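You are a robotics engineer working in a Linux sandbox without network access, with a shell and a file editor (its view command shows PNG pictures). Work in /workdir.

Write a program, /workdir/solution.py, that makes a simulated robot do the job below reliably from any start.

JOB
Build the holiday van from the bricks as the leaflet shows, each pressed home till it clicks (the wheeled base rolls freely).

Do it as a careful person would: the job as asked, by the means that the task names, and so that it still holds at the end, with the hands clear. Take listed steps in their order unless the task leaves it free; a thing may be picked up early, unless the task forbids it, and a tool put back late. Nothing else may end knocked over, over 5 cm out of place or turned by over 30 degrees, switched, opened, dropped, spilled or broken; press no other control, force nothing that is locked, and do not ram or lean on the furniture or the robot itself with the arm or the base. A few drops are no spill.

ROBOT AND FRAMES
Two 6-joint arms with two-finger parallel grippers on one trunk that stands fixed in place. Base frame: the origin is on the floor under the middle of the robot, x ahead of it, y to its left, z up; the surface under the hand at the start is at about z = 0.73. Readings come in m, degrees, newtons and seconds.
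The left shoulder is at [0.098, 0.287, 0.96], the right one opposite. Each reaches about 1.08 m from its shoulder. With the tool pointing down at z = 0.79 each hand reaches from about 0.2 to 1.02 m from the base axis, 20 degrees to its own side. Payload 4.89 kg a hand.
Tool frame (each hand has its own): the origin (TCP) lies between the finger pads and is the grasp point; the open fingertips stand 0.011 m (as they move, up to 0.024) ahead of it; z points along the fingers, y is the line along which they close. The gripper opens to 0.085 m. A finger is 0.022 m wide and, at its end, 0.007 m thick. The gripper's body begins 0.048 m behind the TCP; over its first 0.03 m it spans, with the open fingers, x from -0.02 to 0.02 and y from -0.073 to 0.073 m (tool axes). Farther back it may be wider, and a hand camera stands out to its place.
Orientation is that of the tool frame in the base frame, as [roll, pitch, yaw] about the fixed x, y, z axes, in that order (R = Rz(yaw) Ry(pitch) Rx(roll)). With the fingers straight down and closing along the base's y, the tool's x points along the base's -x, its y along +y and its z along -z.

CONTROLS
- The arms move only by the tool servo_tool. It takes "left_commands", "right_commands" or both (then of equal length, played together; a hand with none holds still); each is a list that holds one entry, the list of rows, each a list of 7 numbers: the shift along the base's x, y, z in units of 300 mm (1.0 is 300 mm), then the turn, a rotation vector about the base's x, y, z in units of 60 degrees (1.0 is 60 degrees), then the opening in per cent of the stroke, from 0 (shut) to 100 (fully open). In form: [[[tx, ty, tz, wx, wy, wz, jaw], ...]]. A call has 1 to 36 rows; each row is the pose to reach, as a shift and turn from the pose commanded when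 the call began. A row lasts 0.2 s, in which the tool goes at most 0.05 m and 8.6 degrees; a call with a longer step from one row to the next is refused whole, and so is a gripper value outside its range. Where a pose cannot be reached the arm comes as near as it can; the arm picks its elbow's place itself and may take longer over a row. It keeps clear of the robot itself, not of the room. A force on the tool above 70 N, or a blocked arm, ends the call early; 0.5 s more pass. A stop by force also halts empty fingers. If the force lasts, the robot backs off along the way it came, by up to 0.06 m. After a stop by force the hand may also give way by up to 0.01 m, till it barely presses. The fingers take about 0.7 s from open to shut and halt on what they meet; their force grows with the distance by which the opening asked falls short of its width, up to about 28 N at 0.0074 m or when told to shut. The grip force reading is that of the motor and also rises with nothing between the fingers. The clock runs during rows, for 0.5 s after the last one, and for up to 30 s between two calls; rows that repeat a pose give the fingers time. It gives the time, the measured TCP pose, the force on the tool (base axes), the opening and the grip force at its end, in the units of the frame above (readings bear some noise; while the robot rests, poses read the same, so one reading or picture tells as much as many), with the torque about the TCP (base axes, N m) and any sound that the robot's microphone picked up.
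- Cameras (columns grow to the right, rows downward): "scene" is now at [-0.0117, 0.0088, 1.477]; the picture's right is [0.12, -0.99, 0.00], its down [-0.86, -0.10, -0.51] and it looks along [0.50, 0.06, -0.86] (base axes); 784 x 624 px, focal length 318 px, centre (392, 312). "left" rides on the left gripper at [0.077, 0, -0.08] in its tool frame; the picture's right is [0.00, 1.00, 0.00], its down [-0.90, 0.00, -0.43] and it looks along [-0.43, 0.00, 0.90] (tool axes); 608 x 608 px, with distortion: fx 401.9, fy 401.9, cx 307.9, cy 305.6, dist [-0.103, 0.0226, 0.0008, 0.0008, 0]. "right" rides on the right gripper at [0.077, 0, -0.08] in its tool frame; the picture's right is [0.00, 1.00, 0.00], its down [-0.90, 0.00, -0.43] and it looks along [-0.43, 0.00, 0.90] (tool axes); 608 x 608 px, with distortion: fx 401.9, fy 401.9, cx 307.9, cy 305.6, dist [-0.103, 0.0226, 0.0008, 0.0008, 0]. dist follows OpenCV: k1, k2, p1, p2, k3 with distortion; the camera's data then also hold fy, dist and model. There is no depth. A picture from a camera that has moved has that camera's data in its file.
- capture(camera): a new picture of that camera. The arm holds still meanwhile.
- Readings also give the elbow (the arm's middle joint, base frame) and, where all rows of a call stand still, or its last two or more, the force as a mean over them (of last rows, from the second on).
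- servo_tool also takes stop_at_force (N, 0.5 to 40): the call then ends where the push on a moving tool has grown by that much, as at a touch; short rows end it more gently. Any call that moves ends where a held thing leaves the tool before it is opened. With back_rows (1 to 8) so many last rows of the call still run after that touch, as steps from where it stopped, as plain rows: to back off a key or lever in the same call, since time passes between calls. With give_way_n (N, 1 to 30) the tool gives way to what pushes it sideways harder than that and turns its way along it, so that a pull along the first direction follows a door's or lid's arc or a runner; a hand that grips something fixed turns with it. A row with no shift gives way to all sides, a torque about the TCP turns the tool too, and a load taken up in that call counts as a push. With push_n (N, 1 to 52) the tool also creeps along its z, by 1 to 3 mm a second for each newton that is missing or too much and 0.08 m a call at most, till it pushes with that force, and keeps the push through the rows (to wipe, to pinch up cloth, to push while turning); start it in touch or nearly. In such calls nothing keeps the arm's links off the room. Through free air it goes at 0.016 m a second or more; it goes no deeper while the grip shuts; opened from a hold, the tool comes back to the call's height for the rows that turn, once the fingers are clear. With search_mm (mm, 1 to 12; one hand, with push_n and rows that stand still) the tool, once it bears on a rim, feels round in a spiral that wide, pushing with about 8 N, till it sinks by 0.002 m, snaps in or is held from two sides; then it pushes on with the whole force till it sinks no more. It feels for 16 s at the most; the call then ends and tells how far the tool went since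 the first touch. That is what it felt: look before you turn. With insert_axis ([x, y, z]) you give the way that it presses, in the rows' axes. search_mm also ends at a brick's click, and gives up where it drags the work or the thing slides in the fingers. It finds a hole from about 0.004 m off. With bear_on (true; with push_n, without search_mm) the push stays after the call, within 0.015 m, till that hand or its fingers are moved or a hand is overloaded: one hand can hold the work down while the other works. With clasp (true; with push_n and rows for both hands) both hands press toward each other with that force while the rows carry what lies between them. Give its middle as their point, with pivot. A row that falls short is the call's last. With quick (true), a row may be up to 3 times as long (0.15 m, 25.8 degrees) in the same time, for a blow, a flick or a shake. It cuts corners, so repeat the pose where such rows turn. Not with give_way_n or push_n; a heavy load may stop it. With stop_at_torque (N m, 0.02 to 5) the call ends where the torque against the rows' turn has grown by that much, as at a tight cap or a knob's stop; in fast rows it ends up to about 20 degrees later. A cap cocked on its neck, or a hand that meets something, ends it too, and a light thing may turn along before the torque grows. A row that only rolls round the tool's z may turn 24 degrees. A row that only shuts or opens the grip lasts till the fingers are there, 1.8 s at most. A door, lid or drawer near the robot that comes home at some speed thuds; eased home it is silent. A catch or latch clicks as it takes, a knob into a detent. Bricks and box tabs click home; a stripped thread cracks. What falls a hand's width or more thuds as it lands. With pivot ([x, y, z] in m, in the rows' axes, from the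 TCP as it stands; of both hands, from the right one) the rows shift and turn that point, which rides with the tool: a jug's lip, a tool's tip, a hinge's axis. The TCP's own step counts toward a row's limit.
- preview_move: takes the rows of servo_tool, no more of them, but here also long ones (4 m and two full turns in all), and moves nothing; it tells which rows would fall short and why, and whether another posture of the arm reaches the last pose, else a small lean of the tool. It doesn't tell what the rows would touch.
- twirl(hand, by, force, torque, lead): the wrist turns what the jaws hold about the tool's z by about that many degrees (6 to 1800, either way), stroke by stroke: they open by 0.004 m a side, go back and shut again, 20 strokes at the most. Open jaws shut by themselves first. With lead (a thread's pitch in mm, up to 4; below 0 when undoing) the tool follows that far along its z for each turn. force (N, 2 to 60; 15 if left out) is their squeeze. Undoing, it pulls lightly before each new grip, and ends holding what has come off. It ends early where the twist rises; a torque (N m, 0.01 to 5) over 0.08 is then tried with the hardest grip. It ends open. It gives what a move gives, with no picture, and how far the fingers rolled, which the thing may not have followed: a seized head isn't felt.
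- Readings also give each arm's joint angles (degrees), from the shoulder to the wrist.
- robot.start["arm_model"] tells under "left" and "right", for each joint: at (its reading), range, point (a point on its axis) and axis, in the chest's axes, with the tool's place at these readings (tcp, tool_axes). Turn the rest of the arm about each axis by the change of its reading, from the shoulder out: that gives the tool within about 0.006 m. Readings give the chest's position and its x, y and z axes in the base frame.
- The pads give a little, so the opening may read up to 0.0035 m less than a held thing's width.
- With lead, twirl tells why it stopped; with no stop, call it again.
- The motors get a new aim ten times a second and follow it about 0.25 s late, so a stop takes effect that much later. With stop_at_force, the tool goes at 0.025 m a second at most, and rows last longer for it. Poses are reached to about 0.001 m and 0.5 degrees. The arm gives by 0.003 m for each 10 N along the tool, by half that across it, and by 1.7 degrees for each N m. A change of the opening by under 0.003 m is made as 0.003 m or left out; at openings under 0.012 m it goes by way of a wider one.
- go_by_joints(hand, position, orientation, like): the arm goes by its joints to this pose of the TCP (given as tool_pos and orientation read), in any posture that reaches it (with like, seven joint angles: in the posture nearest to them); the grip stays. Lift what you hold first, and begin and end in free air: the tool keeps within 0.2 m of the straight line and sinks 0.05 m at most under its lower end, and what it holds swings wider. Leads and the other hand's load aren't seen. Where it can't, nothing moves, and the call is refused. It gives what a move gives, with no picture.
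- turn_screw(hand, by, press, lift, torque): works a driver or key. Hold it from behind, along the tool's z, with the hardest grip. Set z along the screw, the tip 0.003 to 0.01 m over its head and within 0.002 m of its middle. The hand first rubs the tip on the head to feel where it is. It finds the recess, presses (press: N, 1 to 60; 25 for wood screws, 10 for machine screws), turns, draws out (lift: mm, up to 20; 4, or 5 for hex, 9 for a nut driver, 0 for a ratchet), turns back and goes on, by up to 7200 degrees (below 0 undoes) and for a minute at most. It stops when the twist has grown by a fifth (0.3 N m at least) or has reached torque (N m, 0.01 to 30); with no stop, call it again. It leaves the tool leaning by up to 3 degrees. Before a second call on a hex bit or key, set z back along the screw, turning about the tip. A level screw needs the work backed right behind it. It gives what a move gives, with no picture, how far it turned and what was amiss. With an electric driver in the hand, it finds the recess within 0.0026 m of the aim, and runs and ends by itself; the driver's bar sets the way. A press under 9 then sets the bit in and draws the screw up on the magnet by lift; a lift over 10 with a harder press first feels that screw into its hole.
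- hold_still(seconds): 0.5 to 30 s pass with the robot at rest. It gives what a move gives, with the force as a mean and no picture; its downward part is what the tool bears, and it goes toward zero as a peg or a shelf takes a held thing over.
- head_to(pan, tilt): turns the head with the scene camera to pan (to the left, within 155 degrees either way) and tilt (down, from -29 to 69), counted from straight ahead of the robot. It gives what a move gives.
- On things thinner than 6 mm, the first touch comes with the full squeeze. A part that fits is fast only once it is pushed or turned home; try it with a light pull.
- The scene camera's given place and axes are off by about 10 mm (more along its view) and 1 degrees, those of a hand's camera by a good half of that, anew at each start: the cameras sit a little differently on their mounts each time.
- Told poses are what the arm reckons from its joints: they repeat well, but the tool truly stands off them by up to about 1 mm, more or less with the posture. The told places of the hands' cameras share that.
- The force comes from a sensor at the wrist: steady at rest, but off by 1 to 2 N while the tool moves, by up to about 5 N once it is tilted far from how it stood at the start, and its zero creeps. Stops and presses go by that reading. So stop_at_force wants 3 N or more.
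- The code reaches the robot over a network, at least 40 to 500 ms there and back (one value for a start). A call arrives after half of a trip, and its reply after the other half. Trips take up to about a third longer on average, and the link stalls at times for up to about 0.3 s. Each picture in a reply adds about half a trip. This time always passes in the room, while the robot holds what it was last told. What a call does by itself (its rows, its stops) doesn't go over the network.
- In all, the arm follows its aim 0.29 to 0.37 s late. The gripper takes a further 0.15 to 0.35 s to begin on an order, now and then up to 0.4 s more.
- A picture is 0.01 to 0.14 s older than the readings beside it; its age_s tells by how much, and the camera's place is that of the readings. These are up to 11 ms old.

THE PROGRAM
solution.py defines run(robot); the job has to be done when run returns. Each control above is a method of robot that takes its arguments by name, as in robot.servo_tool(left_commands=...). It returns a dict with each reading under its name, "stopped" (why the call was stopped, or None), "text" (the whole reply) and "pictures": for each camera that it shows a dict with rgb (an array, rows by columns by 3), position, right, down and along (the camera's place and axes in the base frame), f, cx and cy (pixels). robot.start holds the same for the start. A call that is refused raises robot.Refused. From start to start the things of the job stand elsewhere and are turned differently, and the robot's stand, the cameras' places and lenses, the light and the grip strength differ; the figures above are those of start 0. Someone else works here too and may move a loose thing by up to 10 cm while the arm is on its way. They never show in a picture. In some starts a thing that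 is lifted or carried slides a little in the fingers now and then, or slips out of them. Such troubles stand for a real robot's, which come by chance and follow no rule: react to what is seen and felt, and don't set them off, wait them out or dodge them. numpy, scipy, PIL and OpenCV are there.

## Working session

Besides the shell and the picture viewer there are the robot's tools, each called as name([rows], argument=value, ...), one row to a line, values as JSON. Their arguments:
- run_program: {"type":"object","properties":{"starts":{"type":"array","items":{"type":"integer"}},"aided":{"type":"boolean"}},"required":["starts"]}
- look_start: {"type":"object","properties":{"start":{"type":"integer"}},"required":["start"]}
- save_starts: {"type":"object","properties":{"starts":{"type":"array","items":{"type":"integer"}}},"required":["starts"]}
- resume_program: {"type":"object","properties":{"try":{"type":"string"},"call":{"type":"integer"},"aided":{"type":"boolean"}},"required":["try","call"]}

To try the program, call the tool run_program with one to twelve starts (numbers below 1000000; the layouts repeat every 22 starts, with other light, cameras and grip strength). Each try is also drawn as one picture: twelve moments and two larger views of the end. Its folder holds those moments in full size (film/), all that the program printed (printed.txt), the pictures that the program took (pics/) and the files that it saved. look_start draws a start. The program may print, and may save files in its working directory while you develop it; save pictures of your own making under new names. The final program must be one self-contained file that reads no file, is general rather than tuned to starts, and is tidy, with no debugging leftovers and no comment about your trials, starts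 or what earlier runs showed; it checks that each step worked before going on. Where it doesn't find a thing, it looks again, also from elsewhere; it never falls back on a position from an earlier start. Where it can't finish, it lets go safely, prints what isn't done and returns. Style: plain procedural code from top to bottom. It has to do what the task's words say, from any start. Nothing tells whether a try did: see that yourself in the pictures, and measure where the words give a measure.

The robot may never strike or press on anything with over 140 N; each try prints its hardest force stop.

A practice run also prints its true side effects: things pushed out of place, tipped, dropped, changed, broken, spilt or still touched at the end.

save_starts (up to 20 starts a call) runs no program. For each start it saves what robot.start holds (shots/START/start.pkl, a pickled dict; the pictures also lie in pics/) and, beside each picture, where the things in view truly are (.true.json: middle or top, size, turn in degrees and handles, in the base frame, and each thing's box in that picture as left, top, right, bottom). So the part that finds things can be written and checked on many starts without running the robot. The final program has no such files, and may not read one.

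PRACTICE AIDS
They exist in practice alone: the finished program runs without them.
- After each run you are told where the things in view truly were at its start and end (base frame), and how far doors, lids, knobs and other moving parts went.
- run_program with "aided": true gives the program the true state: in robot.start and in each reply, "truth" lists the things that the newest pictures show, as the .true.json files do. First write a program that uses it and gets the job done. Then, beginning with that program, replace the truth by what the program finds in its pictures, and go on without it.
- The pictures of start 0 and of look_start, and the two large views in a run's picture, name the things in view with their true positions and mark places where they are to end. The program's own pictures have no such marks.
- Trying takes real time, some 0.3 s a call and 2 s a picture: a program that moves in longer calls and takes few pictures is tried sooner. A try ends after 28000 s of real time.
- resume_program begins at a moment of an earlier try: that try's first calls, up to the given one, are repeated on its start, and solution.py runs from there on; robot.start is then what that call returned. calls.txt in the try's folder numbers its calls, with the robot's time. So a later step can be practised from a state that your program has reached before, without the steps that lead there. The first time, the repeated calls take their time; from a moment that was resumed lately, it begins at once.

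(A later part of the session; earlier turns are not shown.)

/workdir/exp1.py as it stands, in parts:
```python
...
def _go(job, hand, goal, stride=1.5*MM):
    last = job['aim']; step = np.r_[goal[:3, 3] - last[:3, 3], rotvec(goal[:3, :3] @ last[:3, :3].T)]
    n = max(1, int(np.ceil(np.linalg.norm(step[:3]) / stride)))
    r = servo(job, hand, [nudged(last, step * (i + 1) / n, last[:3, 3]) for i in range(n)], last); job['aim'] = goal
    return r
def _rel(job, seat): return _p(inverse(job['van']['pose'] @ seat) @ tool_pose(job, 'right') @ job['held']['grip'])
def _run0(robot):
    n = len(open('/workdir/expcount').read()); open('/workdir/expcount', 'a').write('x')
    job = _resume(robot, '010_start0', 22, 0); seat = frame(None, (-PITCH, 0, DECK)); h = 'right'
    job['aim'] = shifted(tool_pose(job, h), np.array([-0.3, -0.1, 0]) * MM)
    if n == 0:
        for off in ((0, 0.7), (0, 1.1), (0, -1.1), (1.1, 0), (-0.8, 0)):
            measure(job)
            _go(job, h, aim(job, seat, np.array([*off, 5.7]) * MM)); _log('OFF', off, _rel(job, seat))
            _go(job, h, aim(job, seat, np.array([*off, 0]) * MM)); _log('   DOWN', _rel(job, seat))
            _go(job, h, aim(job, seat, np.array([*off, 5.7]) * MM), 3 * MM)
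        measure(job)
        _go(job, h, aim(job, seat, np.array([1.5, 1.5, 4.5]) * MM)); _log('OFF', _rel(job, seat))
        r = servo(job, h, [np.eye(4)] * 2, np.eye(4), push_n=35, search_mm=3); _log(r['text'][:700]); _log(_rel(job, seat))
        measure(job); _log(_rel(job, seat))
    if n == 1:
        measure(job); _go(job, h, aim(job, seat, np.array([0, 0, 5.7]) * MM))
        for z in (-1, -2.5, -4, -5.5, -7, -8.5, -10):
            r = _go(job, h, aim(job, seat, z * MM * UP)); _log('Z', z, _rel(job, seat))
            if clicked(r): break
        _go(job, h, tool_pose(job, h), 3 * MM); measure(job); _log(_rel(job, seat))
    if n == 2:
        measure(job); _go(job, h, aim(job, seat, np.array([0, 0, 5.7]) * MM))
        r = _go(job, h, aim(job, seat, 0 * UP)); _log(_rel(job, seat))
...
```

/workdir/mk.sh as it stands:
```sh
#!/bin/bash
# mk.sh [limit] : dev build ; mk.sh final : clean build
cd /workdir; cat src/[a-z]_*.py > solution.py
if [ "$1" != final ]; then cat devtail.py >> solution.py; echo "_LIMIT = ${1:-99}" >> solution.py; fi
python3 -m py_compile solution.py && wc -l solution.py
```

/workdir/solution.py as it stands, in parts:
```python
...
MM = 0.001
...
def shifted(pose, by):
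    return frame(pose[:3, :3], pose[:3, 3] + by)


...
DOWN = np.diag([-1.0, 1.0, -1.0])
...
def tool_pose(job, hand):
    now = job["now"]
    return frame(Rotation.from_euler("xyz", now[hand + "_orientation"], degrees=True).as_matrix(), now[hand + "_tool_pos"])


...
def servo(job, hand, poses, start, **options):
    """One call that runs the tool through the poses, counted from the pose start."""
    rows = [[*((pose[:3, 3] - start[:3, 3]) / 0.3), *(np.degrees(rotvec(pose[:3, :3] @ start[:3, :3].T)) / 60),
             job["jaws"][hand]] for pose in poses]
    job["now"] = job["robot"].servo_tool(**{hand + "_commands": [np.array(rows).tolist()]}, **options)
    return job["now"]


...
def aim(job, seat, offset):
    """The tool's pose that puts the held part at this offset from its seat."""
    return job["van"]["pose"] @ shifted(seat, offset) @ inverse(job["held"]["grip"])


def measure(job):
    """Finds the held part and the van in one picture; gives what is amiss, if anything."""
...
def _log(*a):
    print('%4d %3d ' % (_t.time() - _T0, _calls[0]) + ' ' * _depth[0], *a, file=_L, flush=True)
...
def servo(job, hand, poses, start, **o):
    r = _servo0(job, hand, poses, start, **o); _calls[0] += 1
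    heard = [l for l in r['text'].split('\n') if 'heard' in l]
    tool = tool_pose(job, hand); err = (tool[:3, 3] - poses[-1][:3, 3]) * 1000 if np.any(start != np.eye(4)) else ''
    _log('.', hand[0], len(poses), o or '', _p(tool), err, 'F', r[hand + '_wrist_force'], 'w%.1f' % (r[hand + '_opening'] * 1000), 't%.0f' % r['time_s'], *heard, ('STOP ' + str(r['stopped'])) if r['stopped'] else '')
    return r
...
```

resume_program(try="010_start0", call=60)

```text
start 0: the program ran to its end; ended at 214 s after 24 calls; force stops 0; side effects: van is still touched; picture: runs/011_start0/film.png
truly, at the start (base frame, m): dark grey wheeled base middle [0.509, 0.111, 0.76], turned -92.0 degrees; blue two-by-four brick middle [0.324, 0.065, 0.754], turned -156.0 degrees; blue two-by-four brick middle [0.417, 0.311, 0.754], turned -177.0 degrees; blue two-by-four brick middle [0.371, 0.44, 0.746], turned 178.0 degrees; blue two-by-four sloped brick middle [0.462, -0.316, 0.754], turned -3.0 degrees; blue two-by-four brick middle [0.487, 0.397, 0.754], turned -71.0 degrees; white one-by-four window frame middle [0.327, 0.269, 0.763], turned 53.0 degrees; white one-by-three window frame middle [0.286, 0.364, 0.763], turned -167.0 degrees; white one-by-three window frame middle [0.314, 0.13, 0.763], turned -3.0 degrees; blue two-by-four brick middle [0.398, -0.172, 0.754], turned 44.0 degrees; white three-by-four building plate middle [0.286, -0.025, 0.747], turned -85.0 degrees; white three-by-four building plate middle [0.481, -0.239, 0.747], turned 159.0 degrees; red two-by-two brick middle [0.312, -0.227, 0.754], turned 103.0 degrees; yellow two-by-two brick middle [0.438, 0.218, 0.754], turned 42.0 degrees; green round brick middle [0.309, -0.361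, 0.754], turned 147.0 degrees; toy wheel middle [0.548, 0.061, 0.756], turned to -0.0 degrees (shut 0.0, open 360.0)
truly, at the end (base frame, m): dark grey wheeled base middle [0.505, 0.117, 0.76], turned -91.0 degrees; blue two-by-four brick middle [0.504, 0.101, 0.788], turned 179.0 degrees; blue two-by-four brick middle [0.417, 0.311, 0.754], turned -177.0 degrees; blue two-by-four brick middle [0.371, 0.44, 0.746], turned 178.0 degrees; blue two-by-four sloped brick middle [0.462, -0.316, 0.754], turned -3.0 degrees; blue two-by-four brick middle [0.487, 0.397, 0.754], turned -71.0 degrees; white one-by-four window frame middle [0.327, 0.269, 0.763], turned 53.0 degrees; white one-by-three window frame middle [0.286, 0.364, 0.763], turned -167.0 degrees; white one-by-three window frame middle [0.314, 0.13, 0.763], turned -3.0 degrees; blue two-by-four brick middle [0.398, -0.172, 0.754], turned 44.0 degrees; white three-by-four building plate middle [0.286, -0.025, 0.747], turned -85.0 degrees; white three-by-four building plate middle [0.481, -0.239, 0.747], turned 159.0 degrees; red two-by-two brick middle [0.312, -0.227, 0.754], turned 103.0 degrees; yellow two-by-two brick middle [0.438, 0.218, 0.754], turned 42.0 degrees; green round brick middle [0.309, -0.361, 0.754], turned 147.0 degrees; toy wheel middle [0.463, 0.069, 0.756], turned to -24.7 degrees (shut 0.0, open 360.0)
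truly, parts that move: toy wheel turns from 0 (shut) to 360 (open) degrees: -0 at the start, -24.7 to -0 on the way, -24.7 at the end
real 346 s, 24 calls
```

```bash
cd /workdir; cut -c1-260 runs/011_start0/log.txt
```

```text
 162   1  look right view0
 162   1  = see_held True [-0.0 0.2 21.1 y0.1 t179.5]
 162   1  = track_van True van[508.9 110.8 741.9 y88.2 t0.1] s0.61/0.57 r0
 165   2  . r 1  [508.2 94.7 799.7 y88.5 t179.5] [ 0.54 -0.06 -0.9 ] F [0.8, 0.3, 0.1] w63.6 t164 
 165   2  OFF (0, 0.7) [-0.0 0.2 4.8 y0.2 t0.2]
 171   3  . r 4  [508.4 95.4 797.9 y88.5 t179.5] [0.75 0.65 3.  ] F [1.1, 0.5, 8.5] w63.6 t166 
 171   3     DOWN [0.7 -0.0 3.0 y0.2 t0.1]
 180   4  . r 2  [508.3 95.4 799.9 y88.5 t179.5] [ 0.64  0.64 -0.7 ] F [0.1, 0.4, -0.4] w63.6 t167 
 181   5  look right view1
 181   5  = see_held True [-0.1 -0.0 21.3 y0.1 t179.4]
 182   5  = track_van True van[508.4 111.7 743.6 y88.4 t0.3] s0.62/0.59 r0
 185   6  . r 2  [507.2 96.4 802.0 y88.5 t179.5] [ 0.03  0.65 -0.53] F [0.2, -0.1, -0.8] w63.6 t170 
 185   6  OFF (0, 1.1) [0.6 1.1 5.2 y-0.0 t0.0]
 191   7  . r 4  [507.1 96.4 797.9 y88.5 t179.6] [-0.04  0.67  1.07] F [-1.1, 0.0, 3.2] w63.6 t172 
 191   7     DOWN [0.7 1.1 1.1 y-0.0 t0.1]
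 198   8  . r 2  [507.1 96.3 801.9 y88.5 t179.5] [-0.07  0.55 -0.63] F [-0.4, 0.2, -0.6] w63.6 t173 
 199   9  look right view2
 199   9  = see_held True [-0.1 -0.2 21.3 y0.2 t179.4]
 200   9  = track_van True van[507.1 112.7 745.6 y88.4 t0.2] s0.62/0.59 r0
 204  10  . r 2  [508.2 96.4 803.7 y88.5 t179.5] [ 0.1  -0.16 -0.79] F [-0.1, -0.1, -0.9] w63.6 t176 
 204  10  OFF (0, -1.1) [-0.2 -1.1 4.9 y-0.1 t0.2]
 208  11  . r 4  [508.0 96.4 798.1 y88.5 t179.5] [-0.09 -0.15 -0.69] F [0.0, -0.1, -0.6] w63.6 t178 
 208  11     DOWN [-0.2 -1.0 -0.7 y-0.1 t0.2]
 211  12  . r 2  [508.1 96.6 804.1 y88.5 t179.5] [-0.    0.04 -0.39] F [-0.6, 0.2, -0.3] w63.6 t180 
 212  13  look right view3
 212  13  = see_held True [-0.1 -0.0 21.1 y0.1 t179.5]
 213  13  = track_van True van[508.2 112.9 748.0 y88.4 t0.2] s0.62/0.59 r0
 216  14  . r 2  [508.0 98.5 806.8 y88.5 t179.5] [-0.04  0.5   0.1 ] F [0.1, 0.0, -0.8] w63.6 t182 
 216  14  OFF (1.1, 0) [1.6 0.1 5.8 y-0.1 t0.1]
 219  15  . r 4  [508.2 98.2 800.8 y88.5 t179.5] [ 0.18  0.21 -0.2 ] F [0.0, -0.1, -0.2] w63.6 t184 
 219  15     DOWN [1.3 -0.1 -0.2 y-0.1 t0.1]
 222  16  . r 2  [508.4 98.6 806.1 y88.5 t179.5] [ 0.36  0.6  -0.6 ] F [-0.1, 0.4, -1.0] w63.6 t186 
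 224  17  look right view4
 224  17  = see_held True [-0.4 -0.3 21.2 y0.1 t179.5]
 224  17  = track_van True van[508.3 114.6 749.9 y88.4 t0.2] s0.62/0.59 r0
 228  18  . r 2  [508.1 98.2 808.3 y88.5 t179.5] [-0.19  0.11 -0.39] F [-0.2, -0.1, -0.6] w63.6 t188 
 228  18  OFF (-0.8, 0) [-0.7 0.3 5.3 y-0.1 t0.2]
 231  19  . r 4  [508.4 98.4 802.6 y88.5 t179.5] [ 0.12  0.32 -0.39] F [0.0, 0.1, -0.3] w63.6 t190 
 231  19     DOWN [-0.5 -0.1 -0.4 y-0.1 t0.2]
 234  20  . r 2  [508.2 98.3 808.3 y88.5 t179.5] [-0.09  0.21 -0.39] F [0.3, 0.6, -0.5] w63.6 t192 
 235  21  look right view5
 235  21  = see_held True [0.1 -0.1 21.1 y0.1 t179.4]
 236  21  = track_van True van[508.3 114.8 752.2 y88.4 t0.2] s0.63/0.59 r0
 239  22  . r 2  [507.0 100.3 809.0 y88.5 t179.5] [ 0.35  0.17 -0.68] F [0.1, 0.4, -0.6] w63.6 t194 
 239  22  OFF [1.7 1.2 3.8 y-0.1 t0.2]
 341  23  . r 2 {'push_n': 35, 'search_mm': 3} [504.4 100.6 797.2 y88.7 t179.2]  F [3.1, -0.2, 8.7] w63.6 t213 
 341  23  time_s: 212.6
left_tool_pos: [0.3997, 0.42, 1.1197]
left_orientation: [179.8, 0.0, 179.6]
left_wrist_force: [-0.2, -0.2, -0.2]
left_mean force: [0.04, -0.13, 0.08]
left_torque: [0.05, -0.03, 0.0]
left_opening: 0.0853
left_grasp_force: 0.1
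left_joint angles: [-23.1, -25.0, 0.0, 112.6, 87.7, 90.2, -23.4]
left_elbow: [-0.1021, 0.3431, 1.3449]
right_tool_pos: [0.5044, 0.1006, 0.7972]
right_orientation: [179.9, -0.8, 88.7]
right_wrist_force: [3.1, -0.2, 8.7]
right_mean force: [-0.36, 0.27, 7.11]
right_torque: [-0.07, 0.06, -0.11]
right_opening: 0.0636
right_grasp_force: 27.4
right_joint angles: [38.0, 39.1, 0.0, 90.8, 130.5, 89.5, 129.3]
right_elbow: [0.2671, -0.2491, 1.29]
right joints allow a t
 341  23  [2.1 3.6 -8.0 y0.1 t0.4]
 345  24  look right view6
 345  24  = see_held True [-0.2 -0.2 21.0 y0.2 t179.4]
 346  24  = track_van True van[504.5 117.1 741.9 y88.6 t0.1] s0.63/0.60 r0
 346  24  [-0.4 -0.0 2.4 y-0.1 t0.3]
 346  24  END
```

```bash
cd /workdir
python3 - <<'E'
s=open('exp1.py').read()
a=s.index("    if n == 0:"); b=s.index("    if n == 1:")
s=s[:a]+'''    job['aim'] = shifted(tool_pose(job, h), np.array([0.0, 0.2, -0.4]) * MM)
    if n in (0, 3):
        for size in (1.7, 1.4, 1.1, 0.8, 0.5):
            off = (0, size) if n == 0 else (size, 0)
            measure(job)
            _go(job, h, aim(job, seat, np.array([*off, 6.2]) * MM)); _log('OFF', off, _rel(job, seat))
            _go(job, h, aim(job, seat, np.array([*off, 0]) * MM)); measure(job); _log('   DOWN', _rel(job, seat))
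            _go(job, h, aim(job, seat, np.array([*off, 7]) * MM), 3 * MM)
            if job['now']['right_wrist_force'][2] < -0.35 and tool_pose(job, h)[2, 3] > 0.8:
                measure(job)
                if job['van']['pose'][2, 3] > 0.7435: break
    if n == 4:
        measure(job); _go(job, h, aim(job, seat, np.array([1.6, 1.6, 5]) * MM)); _log('OFF', _rel(job, seat))
        r = servo(job, h, [np.eye(4)] * 2, np.eye(4), push_n=30, search_mm=3); _log(r['text'][700:]); _log(_rel(job, seat))
        measure(job); _log(_rel(job, seat))
'''+s[b:]
open('exp1.py','w').write(s)
E
./mk.sh; cat exp1.py >> solution.py; : > expcount
```

```text
1619 solution.py
```

resume_program(try="010_start0", call=60)

```text
start 0: the program ran to its end; ended at 184 s after 16 calls; force stops 0; side effects: van is still touched; picture: runs/012_start0/film.png
truly, at the start (base frame, m): dark grey wheeled base middle [0.509, 0.111, 0.76], turned -92.0 degrees; blue two-by-four brick middle [0.324, 0.065, 0.754], turned -156.0 degrees; blue two-by-four brick middle [0.417, 0.311, 0.754], turned -177.0 degrees; blue two-by-four brick middle [0.371, 0.44, 0.746], turned 178.0 degrees; blue two-by-four sloped brick middle [0.462, -0.316, 0.754], turned -3.0 degrees; blue two-by-four brick middle [0.487, 0.397, 0.754], turned -71.0 degrees; white one-by-four window frame middle [0.327, 0.269, 0.763], turned 53.0 degrees; white one-by-three window frame middle [0.286, 0.364, 0.763], turned -167.0 degrees; white one-by-three window frame middle [0.314, 0.13, 0.763], turned -3.0 degrees; blue two-by-four brick middle [0.398, -0.172, 0.754], turned 44.0 degrees; white three-by-four building plate middle [0.286, -0.025, 0.747], turned -85.0 degrees; white three-by-four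 building plate middle [0.481, -0.239, 0.747], turned 159.0 degrees; red two-by-two brick middle [0.312, -0.227, 0.754], turned 103.0 degrees; yellow two-by-two brick middle [0.438, 0.218, 0.754], turned 42.0 degrees; green round brick middle [0.309, -0.361, 0.754], turned 147.0 degrees; toy wheel middle [0.548, 0.061, 0.756], turned to -0.0 degrees (shut 0.0, open 360.0)
truly, at the end (base frame, m): dark grey wheeled base middle [0.508, 0.113, 0.764], turned -91.0 degrees; blue two-by-four brick middle [0.507, 0.097, 0.792], turned 179.0 degrees; blue two-by-four brick middle [0.417, 0.311, 0.754], turned -177.0 degrees; blue two-by-four brick middle [0.371, 0.44, 0.746], turned 178.0 degrees; blue two-by-four sloped brick middle [0.462, -0.316, 0.754], turned -3.0 degrees; blue two-by-four brick middle [0.487, 0.397, 0.754], turned -71.0 degrees; white one-by-four window frame middle [0.327, 0.269, 0.763], turned 53.0 degrees; white one-by-three window frame middle [0.286, 0.364, 0.763], turned -167.0 degrees; white one-by-three window frame middle [0.314, 0.13, 0.763], turned -3.0 degrees; blue two-by-four brick middle [0.398, -0.172, 0.754], turned 44.0 degrees; white three-by-four building plate middle [0.286, -0.025, 0.747], turned -85.0 degrees; white three-by-four building plate middle [0.481, -0.239, 0.747], turned 159.0 degrees; red two-by-two brick middle [0.312, -0.227, 0.754], turned 103.0 degrees; yellow two-by-two brick middle [0.438, 0.218, 0.754], turned 42.0 degrees; green round brick middle [0.309, -0.361, 0.754], turned 147.0 degrees; toy wheel middle [0.466, 0.065, 0.76], turned to -7.0 degrees (shut 0.0, open 360.0)
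truly, parts that move: toy wheel turns from 0 (shut) to 360 (open) degrees: -0 at the start, -7 to -0 on the way, -7 at the end
real 79 s, 16 calls
```

resume_program(try="010_start0", call=60)

```text
start 0: the program ran to its end; ended at 176 s after 10 calls; force stops 0; side effects: van is still touched; picture: runs/013_start0/film.png
truly, at the start (base frame, m): dark grey wheeled base middle [0.509, 0.111, 0.76], turned -92.0 degrees; blue two-by-four brick middle [0.324, 0.065, 0.754], turned -156.0 degrees; blue two-by-four brick middle [0.417, 0.311, 0.754], turned -177.0 degrees; blue two-by-four brick middle [0.371, 0.44, 0.746], turned 178.0 degrees; blue two-by-four sloped brick middle [0.462, -0.316, 0.754], turned -3.0 degrees; blue two-by-four brick middle [0.487, 0.397, 0.754], turned -71.0 degrees; white one-by-four window frame middle [0.327, 0.269, 0.763], turned 53.0 degrees; white one-by-three window frame middle [0.286, 0.364, 0.763], turned -167.0 degrees; white one-by-three window frame middle [0.314, 0.13, 0.763], turned -3.0 degrees; blue two-by-four brick middle [0.398, -0.172, 0.754], turned 44.0 degrees; white three-by-four building plate middle [0.286, -0.025, 0.747], turned -85.0 degrees; white three-by-four building plate middle [0.481, -0.239, 0.747], turned 159.0 degrees; red two-by-two brick middle [0.312, -0.227, 0.754], turned 103.0 degrees; yellow two-by-two brick middle [0.438, 0.218, 0.754], turned 42.0 degrees; green round brick middle [0.309, -0.361, 0.754], turned 147.0 degrees; toy wheel middle [0.548, 0.061, 0.756], turned to -0.0 degrees (shut 0.0, open 360.0)
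truly, at the end (base frame, m): dark grey wheeled base middle [0.509, 0.112, 0.76], turned -92.0 degrees; blue two-by-four brick middle [0.508, 0.096, 0.786], turned 178.0 degrees; blue two-by-four brick middle [0.417, 0.311, 0.754], turned -177.0 degrees; blue two-by-four brick middle [0.371, 0.44, 0.746], turned 178.0 degrees; blue two-by-four sloped brick middle [0.462, -0.316, 0.754], turned -3.0 degrees; blue two-by-four brick middle [0.487, 0.397, 0.754], turned -71.0 degrees; white one-by-four window frame middle [0.327, 0.269, 0.763], turned 53.0 degrees; white one-by-three window frame middle [0.286, 0.364, 0.763], turned -167.0 degrees; white one-by-three window frame middle [0.314, 0.13, 0.763], turned -3.0 degrees; blue two-by-four brick middle [0.398, -0.172, 0.754], turned 44.0 degrees; white three-by-four building plate middle [0.287, -0.025, 0.747], turned -85.0 degrees; white three-by-four building plate middle [0.481, -0.239, 0.747], turned 159.0 degrees; red two-by-two brick middle [0.312, -0.227, 0.754], turned 103.0 degrees; yellow two-by-two brick middle [0.438, 0.218, 0.754], turned 42.0 degrees; green round brick middle [0.309, -0.361, 0.754], turned 147.0 degrees; toy wheel middle [0.467, 0.064, 0.756], turned to -5.0 degrees (shut 0.0, open 360.0)
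truly, parts that move: toy wheel turns from 0 (shut) to 360 (open) degrees: -0 at the start, -7.5 to -0 on the way, -5 at the end
real 78 s, 10 calls
```

resume_program(try="010_start0", call=60)

```text
start 0: the program ran to its end; ended at 175 s after 9 calls; force stops 0; side effects: none; picture: runs/014_start0/film.png
truly, at the start (base frame, m): dark grey wheeled base middle [0.509, 0.111, 0.76], turned -92.0 degrees; blue two-by-four brick middle [0.324, 0.065, 0.754], turned -156.0 degrees; blue two-by-four brick middle [0.417, 0.311, 0.754], turned -177.0 degrees; blue two-by-four brick middle [0.371, 0.44, 0.746], turned 178.0 degrees; blue two-by-four sloped brick middle [0.462, -0.316, 0.754], turned -3.0 degrees; blue two-by-four brick middle [0.487, 0.397, 0.754], turned -71.0 degrees; white one-by-four window frame middle [0.327, 0.269, 0.763], turned 53.0 degrees; white one-by-three window frame middle [0.286, 0.364, 0.763], turned -167.0 degrees; white one-by-three window frame middle [0.314, 0.13, 0.763], turned -3.0 degrees; blue two-by-four brick middle [0.398, -0.172, 0.754], turned 44.0 degrees; white three-by-four building plate middle [0.286, -0.025, 0.747], turned -85.0 degrees; white three-by-four building plate middle [0.481, -0.239, 0.747], turned 159.0 degrees; red two-by-two brick middle [0.312, -0.227, 0.754], turned 103.0 degrees; yellow two-by-two brick middle [0.438, 0.218, 0.754], turned 42.0 degrees; green round brick middle [0.309, -0.361, 0.754], turned 147.0 degrees; toy wheel middle [0.548, 0.061, 0.756], turned to -0.0 degrees (shut 0.0, open 360.0)
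truly, at the end (base frame, m): dark grey wheeled base middle [0.509, 0.112, 0.76], turned -91.0 degrees; blue two-by-four brick middle [0.508, 0.096, 0.789], turned 179.0 degrees; blue two-by-four brick middle [0.417, 0.311, 0.754], turned -177.0 degrees; blue two-by-four brick middle [0.371, 0.44, 0.746], turned 178.0 degrees; blue two-by-four sloped brick middle [0.462, -0.316, 0.754], turned -3.0 degrees; blue two-by-four brick middle [0.487, 0.397, 0.754], turned -71.0 degrees; white one-by-four window frame middle [0.327, 0.269, 0.763], turned 53.0 degrees; white one-by-three window frame middle [0.286, 0.364, 0.763], turned -167.0 degrees; white one-by-three window frame middle [0.314, 0.13, 0.763], turned -3.0 degrees; blue two-by-four brick middle [0.398, -0.172, 0.754], turned 44.0 degrees; white three-by-four building plate middle [0.286, -0.025, 0.747], turned -85.0 degrees; white three-by-four building plate middle [0.481, -0.239, 0.747], turned 159.0 degrees; red two-by-two brick middle [0.312, -0.227, 0.754], turned 103.0 degrees; yellow two-by-two brick middle [0.438, 0.218, 0.754], turned 42.0 degrees; green round brick middle [0.309, -0.361, 0.754], turned 147.0 degrees; toy wheel middle [0.547, 0.062, 0.756], turned to -3.7 degrees (shut 0.0, open 360.0)
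truly, parts that move: toy wheel turns from 0 (shut) to 360 (open) degrees: -0 at the start, -3.7 to -0 on the way, -3.7 at the end
ile "solution.py", line 1594, in servo
    r = _servo0(job, hand, poses, start, **o); _calls[0] += 1
  File "solution.py", line 888, in servo
    job["now"] = job["robot"].servo_tool(**{hand + "_commands": [np.array(rows).tolist()]}, **options)
                 ~~~~~~~~~~~~~~~~~~~~~~~^^^^^^^^^^^^^^^^^^^^^^^^^^^^^^^^^^^^^^^^^^^^^^^^^^^^^^^^^^^^^^
           ~~~~~~~~~~~~^^
Refused: row 1 steps farther than a row can; nothing moved

real 38 s, 8 calls
```

resume_program(try="010_start0", call=60)

```text
start 0: the program ran to its end; ended at 199 s after 26 calls; force stops 0; side effects: van is still touched; picture: runs/015_start0/film.png
truly, at the start (base frame, m): dark grey wheeled base middle [0.509, 0.111, 0.76], turned -92.0 degrees; blue two-by-four brick middle [0.324, 0.065, 0.754], turned -156.0 degrees; blue two-by-four brick middle [0.417, 0.311, 0.754], turned -177.0 degrees; blue two-by-four brick middle [0.371, 0.44, 0.746], turned 178.0 degrees; blue two-by-four sloped brick middle [0.462, -0.316, 0.754], turned -3.0 degrees; blue two-by-four brick middle [0.487, 0.397, 0.754], turned -71.0 degrees; white one-by-four window frame middle [0.327, 0.269, 0.763], turned 53.0 degrees; white one-by-three window frame middle [0.286, 0.364, 0.763], turned -167.0 degrees; white one-by-three window frame middle [0.314, 0.13, 0.763], turned -3.0 degrees; blue two-by-four brick middle [0.398, -0.172, 0.754], turned 44.0 degrees; white three-by-four building plate middle [0.286, -0.025, 0.747], turned -85.0 degrees; white three-by-four building plate middle [0.481, -0.239, 0.747], turned 159.0 degrees; red two-by-two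 brick middle [0.312, -0.227, 0.754], turned 103.0 degrees; yellow two-by-two brick middle [0.438, 0.218, 0.754], turned 42.0 degrees; green round brick middle [0.309, -0.361, 0.754], turned 147.0 degrees; toy wheel middle [0.548, 0.061, 0.756], turned to -0.0 degrees (shut 0.0, open 360.0)
truly, at the end (base frame, m): dark grey wheeled base middle [0.509, 0.114, 0.764], turned -91.0 degrees; blue two-by-four brick middle [0.509, 0.098, 0.793], turned 179.0 degrees; blue two-by-four brick middle [0.417, 0.311, 0.754], turned -177.0 degrees; blue two-by-four brick middle [0.371, 0.44, 0.746], turned 178.0 degrees; blue two-by-four sloped brick middle [0.462, -0.316, 0.754], turned -3.0 degrees; blue two-by-four brick middle [0.487, 0.397, 0.754], turned -71.0 degrees; white one-by-four window frame middle [0.327, 0.269, 0.763], turned 53.0 degrees; white one-by-three window frame middle [0.286, 0.364, 0.763], turned -167.0 degrees; white one-by-three window frame middle [0.314, 0.13, 0.763], turned -3.0 degrees; blue two-by-four brick middle [0.398, -0.172, 0.754], turned 44.0 degrees; white three-by-four building plate middle [0.286, -0.025, 0.747], turned -85.0 degrees; white three-by-four building plate middle [0.481, -0.239, 0.747], turned 159.0 degrees; red two-by-two brick middle [0.312, -0.227, 0.754], turned 103.0 degrees; yellow two-by-two brick middle [0.438, 0.218, 0.754], turned 42.0 degrees; green round brick middle [0.309, -0.361, 0.754], turned 147.0 degrees; toy wheel middle [0.468, 0.066, 0.76], turned to -7.0 degrees (shut 0.0, open 360.0)
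truly, parts that move: toy wheel turns from 0 (shut) to 360 (open) degrees: -0 at the start, -7 to -0 on the way, -7 at the end
real 139 s, 26 calls
```

resume_program(try="010_start0", call=60)

```text
start 0: the program ran to its end; ended at 183 s after 4 calls; force stops 0; side effects: van is still touched; picture: runs/016_start0/film.png
truly, at the start (base frame, m): dark grey wheeled base middle [0.509, 0.111, 0.76], turned -92.0 degrees; blue two-by-four brick middle [0.324, 0.065, 0.754], turned -156.0 degrees; blue two-by-four brick middle [0.417, 0.311, 0.754], turned -177.0 degrees; blue two-by-four brick middle [0.371, 0.44, 0.746], turned 178.0 degrees; blue two-by-four sloped brick middle [0.462, -0.316, 0.754], turned -3.0 degrees; blue two-by-four brick middle [0.487, 0.397, 0.754], turned -71.0 degrees; white one-by-four window frame middle [0.327, 0.269, 0.763], turned 53.0 degrees; white one-by-three window frame middle [0.286, 0.364, 0.763], turned -167.0 degrees; white one-by-three window frame middle [0.314, 0.13, 0.763], turned -3.0 degrees; blue two-by-four brick middle [0.398, -0.172, 0.754], turned 44.0 degrees; white three-by-four building plate middle [0.286, -0.025, 0.747], turned -85.0 degrees; white three-by-four building plate middle [0.481, -0.239, 0.747], turned 159.0 degrees; red two-by-two brick middle [0.312, -0.227, 0.754], turned 103.0 degrees; yellow two-by-two brick middle [0.438, 0.218, 0.754], turned 42.0 degrees; green round brick middle [0.309, -0.361, 0.754], turned 147.0 degrees; toy wheel middle [0.548, 0.061, 0.756], turned to -0.0 degrees (shut 0.0, open 360.0)
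truly, at the end (base frame, m): dark grey wheeled base middle [0.509, 0.112, 0.76], turned -92.0 degrees; blue two-by-four brick middle [0.504, 0.098, 0.79], turned 178.0 degrees; blue two-by-four brick middle [0.417, 0.311, 0.754], turned -177.0 degrees; blue two-by-four brick middle [0.371, 0.44, 0.746], turned 178.0 degrees; blue two-by-four sloped brick middle [0.462, -0.316, 0.754], turned -3.0 degrees; blue two-by-four brick middle [0.487, 0.397, 0.754], turned -71.0 degrees; white one-by-four window frame middle [0.327, 0.269, 0.763], turned 53.0 degrees; white one-by-three window frame middle [0.286, 0.364, 0.763], turned -167.0 degrees; white one-by-three window frame middle [0.314, 0.13, 0.763], turned -3.0 degrees; blue two-by-four brick middle [0.398, -0.172, 0.754], turned 44.0 degrees; white three-by-four building plate middle [0.286, -0.025, 0.747], turned -85.0 degrees; white three-by-four building plate middle [0.481, -0.239, 0.747], turned 159.0 degrees; red two-by-two brick middle [0.312, -0.227, 0.754], turned 103.0 degrees; yellow two-by-two brick middle [0.438, 0.218, 0.754], turned 42.0 degrees; green round brick middle [0.309, -0.361, 0.754], turned 147.0 degrees; toy wheel middle [0.467, 0.065, 0.756], turned to -5.8 degrees (shut 0.0, open 360.0)
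truly, parts that move: toy wheel turns from 0 (shut) to 360 (open) degrees: -0 at the start, -5.8 to -0 on the way, -5.8 at the end
real 102 s, 4 calls
```

```bash
cd /workdir && for r in 012 013 015; do echo == $r; grep -v "see_held\|look right" runs/${r}_start0/log.txt | cut -c10-130; done; echo == 016; grep -v "^right_\|^left_" runs/016_start0/log.txt | cut -c1-400 | tail -14
```

```text
== 012
 = track_van True van[508.9 110.8 741.9 y88.2 t0.1] s0.61/0.57 r0
 . r 2  [507.1 94.5 800.7 y88.5 t179.5] [ 0.45 -0.29 -0.41] F [0.6, 0.7, 0.2] w63.6 t164 
 OFF (0, 1.7) [-0.3 1.3 5.8 y0.2 t0.1]
 . r 5  [506.7 95.4 799.0 y88.5 t179.6] [0.06 0.62 4.09] F [0.0, 0.2, 8.5] w63.6 t166 
 = track_van True van[508.7 111.7 741.7 y88.2 t0.1] s0.61/0.58 r0
    DOWN [-0.3 2.0 4.1 y0.1 t0.1]
 . r 3  [506.5 95.6 802.2 y88.5 t179.5] [-0.58 -0.04  0.26] F [0.1, -0.1, -0.2] w63.6 t169 
 = track_van True van[509.1 111.5 741.7 y88.2 t0.2] s0.60/0.56 r0
 . r 1  [507.5 95.7 801.1 y88.5 t179.5] [ 0.28  0.21 -0.11] F [0.0, 0.0, 0.2] w63.6 t172 
 OFF (0, 1.4) [0.2 1.1 6.1 y0.3 t0.1]
 . r 5  [507.0 96.1 798.9 y88.5 t179.6] [-0.2   0.62  3.89] F [-2.4, 0.2, 8.8] w63.6 t174 
 = track_van True van[509.1 111.8 741.9 y88.2 t0.1] s0.62/0.59 r0
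    DOWN [0.3 1.3 4.0 y0.2 t0.1]
 . r 3  [506.3 96.2 802.0 y88.0 t179.6] [-0.67  0.36  0.15] F [0.3, 0.0, 0.2] w63.6 t176 
 = track_van True van[509.0 112.0 741.7 y88.2 t0.1] s0.61/0.57 r0
 . r 1  [507.5 96.3 800.9 y88.6 t179.6] [ 0.03  0.41 -0.13] F [-0.2, 0.4, 0.3] w63.6 t179 
 OFF (0, 1.1) [0.4 1.1 6.1 y0.2 t0.0]
 . r 5  [507.7 96.4 799.0 y88.6 t179.5] [0.23 0.51 4.17] F [-3.2, 0.8, 10.2] w63.6 t181 
 = track_van True van[508.9 112.1 741.8 y88.2 t0.1] s0.63/0.59 r0
    DOWN [0.3 0.6 4.0 y0.2 t0.2]
 . r 3  [507.6 96.3 801.6 y88.6 t179.6] [ 0.28  0.15 -0.37] F [-0.3, 0.1, -0.9] w63.6 t183 
 = track_van True van[507.6 112.4 745.4 y88.5 t0.2] s0.62/0.59 r0
 END
== 013
 = track_van True van[508.9 110.8 741.9 y88.2 t0.1] s0.61/0.57 r0
 . r 1  [508.2 94.7 800.8 y88.5 t179.5] [-0.15 -0.03  0.19] F [0.2, 0.1, -0.1] w63.6 t164 
 . r 5  [508.4 95.4 798.0 y88.5 t179.5] [0.06 0.67 4.09] F [-1.8, 0.2, 8.9] w63.6 t166 
 Z -1 [0.7 -0.0 3.1 y0.2 t0.1]
 . r 2  [508.4 95.2 797.9 y88.5 t179.4] [0.07 0.47 5.49] F [-2.1, 0.6, 11.4] w63.6 t168 
 Z -2.5 [0.5 -0.0 3.0 y0.2 t0.2]
 . r 2  [508.5 96.0 797.5 y88.5 t179.4] [0.17 1.27 6.59] F [-3.3, 0.5, 15.6] w63.6 t169 
 Z -4 [1.3 -0.1 2.6 y0.2 t0.2]
 . r 2  [508.6 96.4 797.4 y88.5 t179.3] [0.27 1.67 7.99] F [-3.5, 0.4, 18.2] w63.6 t171 
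 Z -5.5 [1.8 -0.2 2.5 y0.2 t0.3]
 . r 2  [508.6 96.4 797.1 y88.5 t179.3] [0.28 1.67 9.19] F [-4.3, 0.5, 19.8] w63.6 t172 
 Z -7 [1.8 -0.2 2.2 y0.2 t0.3]
 . r 1  [508.4 95.8 794.7 y88.5 t179.4] [0.08 1.08 8.29] F [-2.6, 0.4, 19.8] w63.6 t174 heard: click 
 Z -8.5 [1.1 -0.0 -0.2 y0.2 t0.2]
 . r 3  [508.3 95.8 794.6 y88.5 t179.5] [-0.1  0.  -0.1] F [-0.1, 0.2, 1.8] w63.6 t176 
 = track_van True van[508.5 112.0 741.7 y88.3 t0.1] s0.63/0.61 r0
 [-0.4 -0.1 -0.1 y-0.2 t0.4]
 END
== 015
 = track_van True van[508.9 110.8 741.9 y88.2 t0.1] s0.61/0.57 r0
 . r 2  [508.1 96.5 800.9 y88.5 t179.5] [-0.31  0.06 -0.2 ] F [0.5, 0.4, 0.2] w63.6 t164 
 OFF (1.7, 0) [1.8 0.4 6.0 y0.2 t0.1]
 . r 5  [508.3 97.1 799.0 y88.5 t179.7] [-0.09  0.67  4.1 ] F [0.7, 0.0, 7.7] w63.6 t166 
 = track_van True van[508.7 111.2 741.7 y88.2 t0.1] s0.64/0.59 r0
    DOWN [1.6 0.3 4.2 y0.1 t0.1]
 . r 3  [508.7 97.1 802.3 y88.5 t179.5] [ 0.09 -0.01  0.47] F [0.2, 0.3, 0.1] w63.6 t169 
 = track_van True van[509.2 111.4 741.8 y88.2 t0.1] s0.65/0.57 r0
 . r 1  [508.7 97.2 801.0 y88.5 t179.5] [-0.02  0.46 -0.24] F [-0.2, 0.2, 0.2] w63.6 t172 
 OFF (1.4, 0) [1.9 0.1 6.0 y0.2 t0.1]
 . r 5  [508.9 97.0 799.2 y88.5 t179.7] [0.19 0.26 4.16] F [0.1, 0.5, 8.0] w63.6 t174 
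 = track_van True van[509.1 111.3 742.0 y88.3 t0.1] s0.61/0.59 r0
    DOWN [1.6 -0.2 4.0 y0.1 t0.2]
 . r 3  [508.2 96.7 801.9 y88.5 t179.5] [-0.48 -0.08 -0.31] F [0.3, 0.0, 0.2] w63.6 t176 
 = track_van True van[509.0 110.9 741.8 y88.2 t0.0] s0.61/0.57 r0
 . r 1  [508.3 95.8 801.0 y88.5 t179.5] [-0.35 -0.22  0.03] F [-0.1, 0.1, 0.4] w63.6 t179 
 OFF (1.1, 0) [0.9 0.4 6.2 y0.2 t0.3]
 . r 5  [508.6 96.3 799.0 y88.5 t179.6] [-0.05  0.29  4.23] F [-1.0, -0.2, 9.3] w63.6 t181 
 = track_van True van[509.1 111.6 741.7 y88.2 t0.1] s0.63/0.59 r0
    DOWN [0.8 0.1 4.2 y0.1 t0.1]
 . r 3  [509.0 96.5 802.1 y88.5 t179.5] [ 0.29 -0.05  0.26] F [-0.1, -0.1, 0.2] w63.6 t184 
 = track_van True van[508.9 111.5 741.9 y88.2 t0.2] s0.64/0.57 r0
 . r 1  [508.8 96.4 801.0 y88.5 t179.5] [-0.16  0.07 -0.17] F [0.2, 0.2, 0.5] w63.6 t186 
 OFF (0.8, 0) [0.9 0.2 6.0 y0.2 t0.1]
 . r 5  [508.7 96.7 799.0 y88.5 t179.6] [-0.23  0.38  4.03] F [0.7, 0.1, 8.1] w63.6 t188 
 = track_van True van[509.1 111.7 741.9 y88.3 t0.1] s0.63/0.59 r0
    DOWN [0.9 -0.4 4.1 y0.2 t0.2]
 . r 3  [508.5 96.5 802.1 y88.5 t179.5] [ 0.21 -0.06  0.21] F [0.3, 0.1, 0.3] w63.6 t191 
 = track_van True van[509.1 111.4 741.8 y88.2 t0.1] s0.63/0.57 r0
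 . r 1  [509.1 95.5 801.2 y88.5 t179.5] [ 0.17 -0.5   0.1 ] F [-0.3, 0.8, 0.4] w63.6 t193 
 OFF (0.5, 0) [-0.0 -0.1 6.3 y0.1 t0.2]
 . r 5  [509.1 96.4 798.2 y88.5 t179.4] [0.18 0.41 3.3 ] F [-1.3, 0.1, 7.1] w63.6 t196 
 = track_van True van[509.1 112.6 741.7 y88.4 t0.1] s0.62/0.59 r0
    DOWN [-0.3 -0.1 3.2 y-0.1 t0.2]
 . r 3  [509.1 97.4 801.8 y88.5 t179.5] [ 0.09  0.21 -0.22] F [0.1, 0.2, -0.6] w63.6 t198 
 = track_van True van[509.1 113.5 745.5 y88.4 t0.2] s0.62/0.59 r0
 END
== 016
   7   2  . r 2  [506.9 96.7 799.7 y88.5 t179.5] [ 0.1   0.32 -0.21] F [0.5, 0.3, 0.2] w63.6 t164 
   7   2  OFF [1.9 1.6 4.8 y0.2 t0.1]
  97   3  . r 2 {'push_n': 30, 'search_mm': 3} [504.2 97.7 799.0 y88.4 t179.7]  F [2.9, 0.2, 7.9] w63.6 t182 
  97   3  about the tool's z of: [40.0, -300.0]
the right tool went since the first touch: [-0.0027, 0.0005, -0.0001]
chest position: [-0.0002, 0.0, 0.9601]
chest axes: [[1.0, 0.0, 0.0001], [0.0, 1.0, 0.0], [-0.0001, 0.0, 1.0]]
head pan, tilt: [6.7, 59.6]
  97   3  [2.8 4.2 4.1 y0.1 t0.1]
 101   4  look right view1
 101   4  = see_held True [-0.1 -0.1 21.0 y0.3 t179.4]
 101   4  = track_van True van[509.0 112.0 742.0 y88.2 t0.1] s0.65/0.60 r0
 101   4  [1.4 4.5 4.1 y-0.1 t0.4]
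 101   4  END
```

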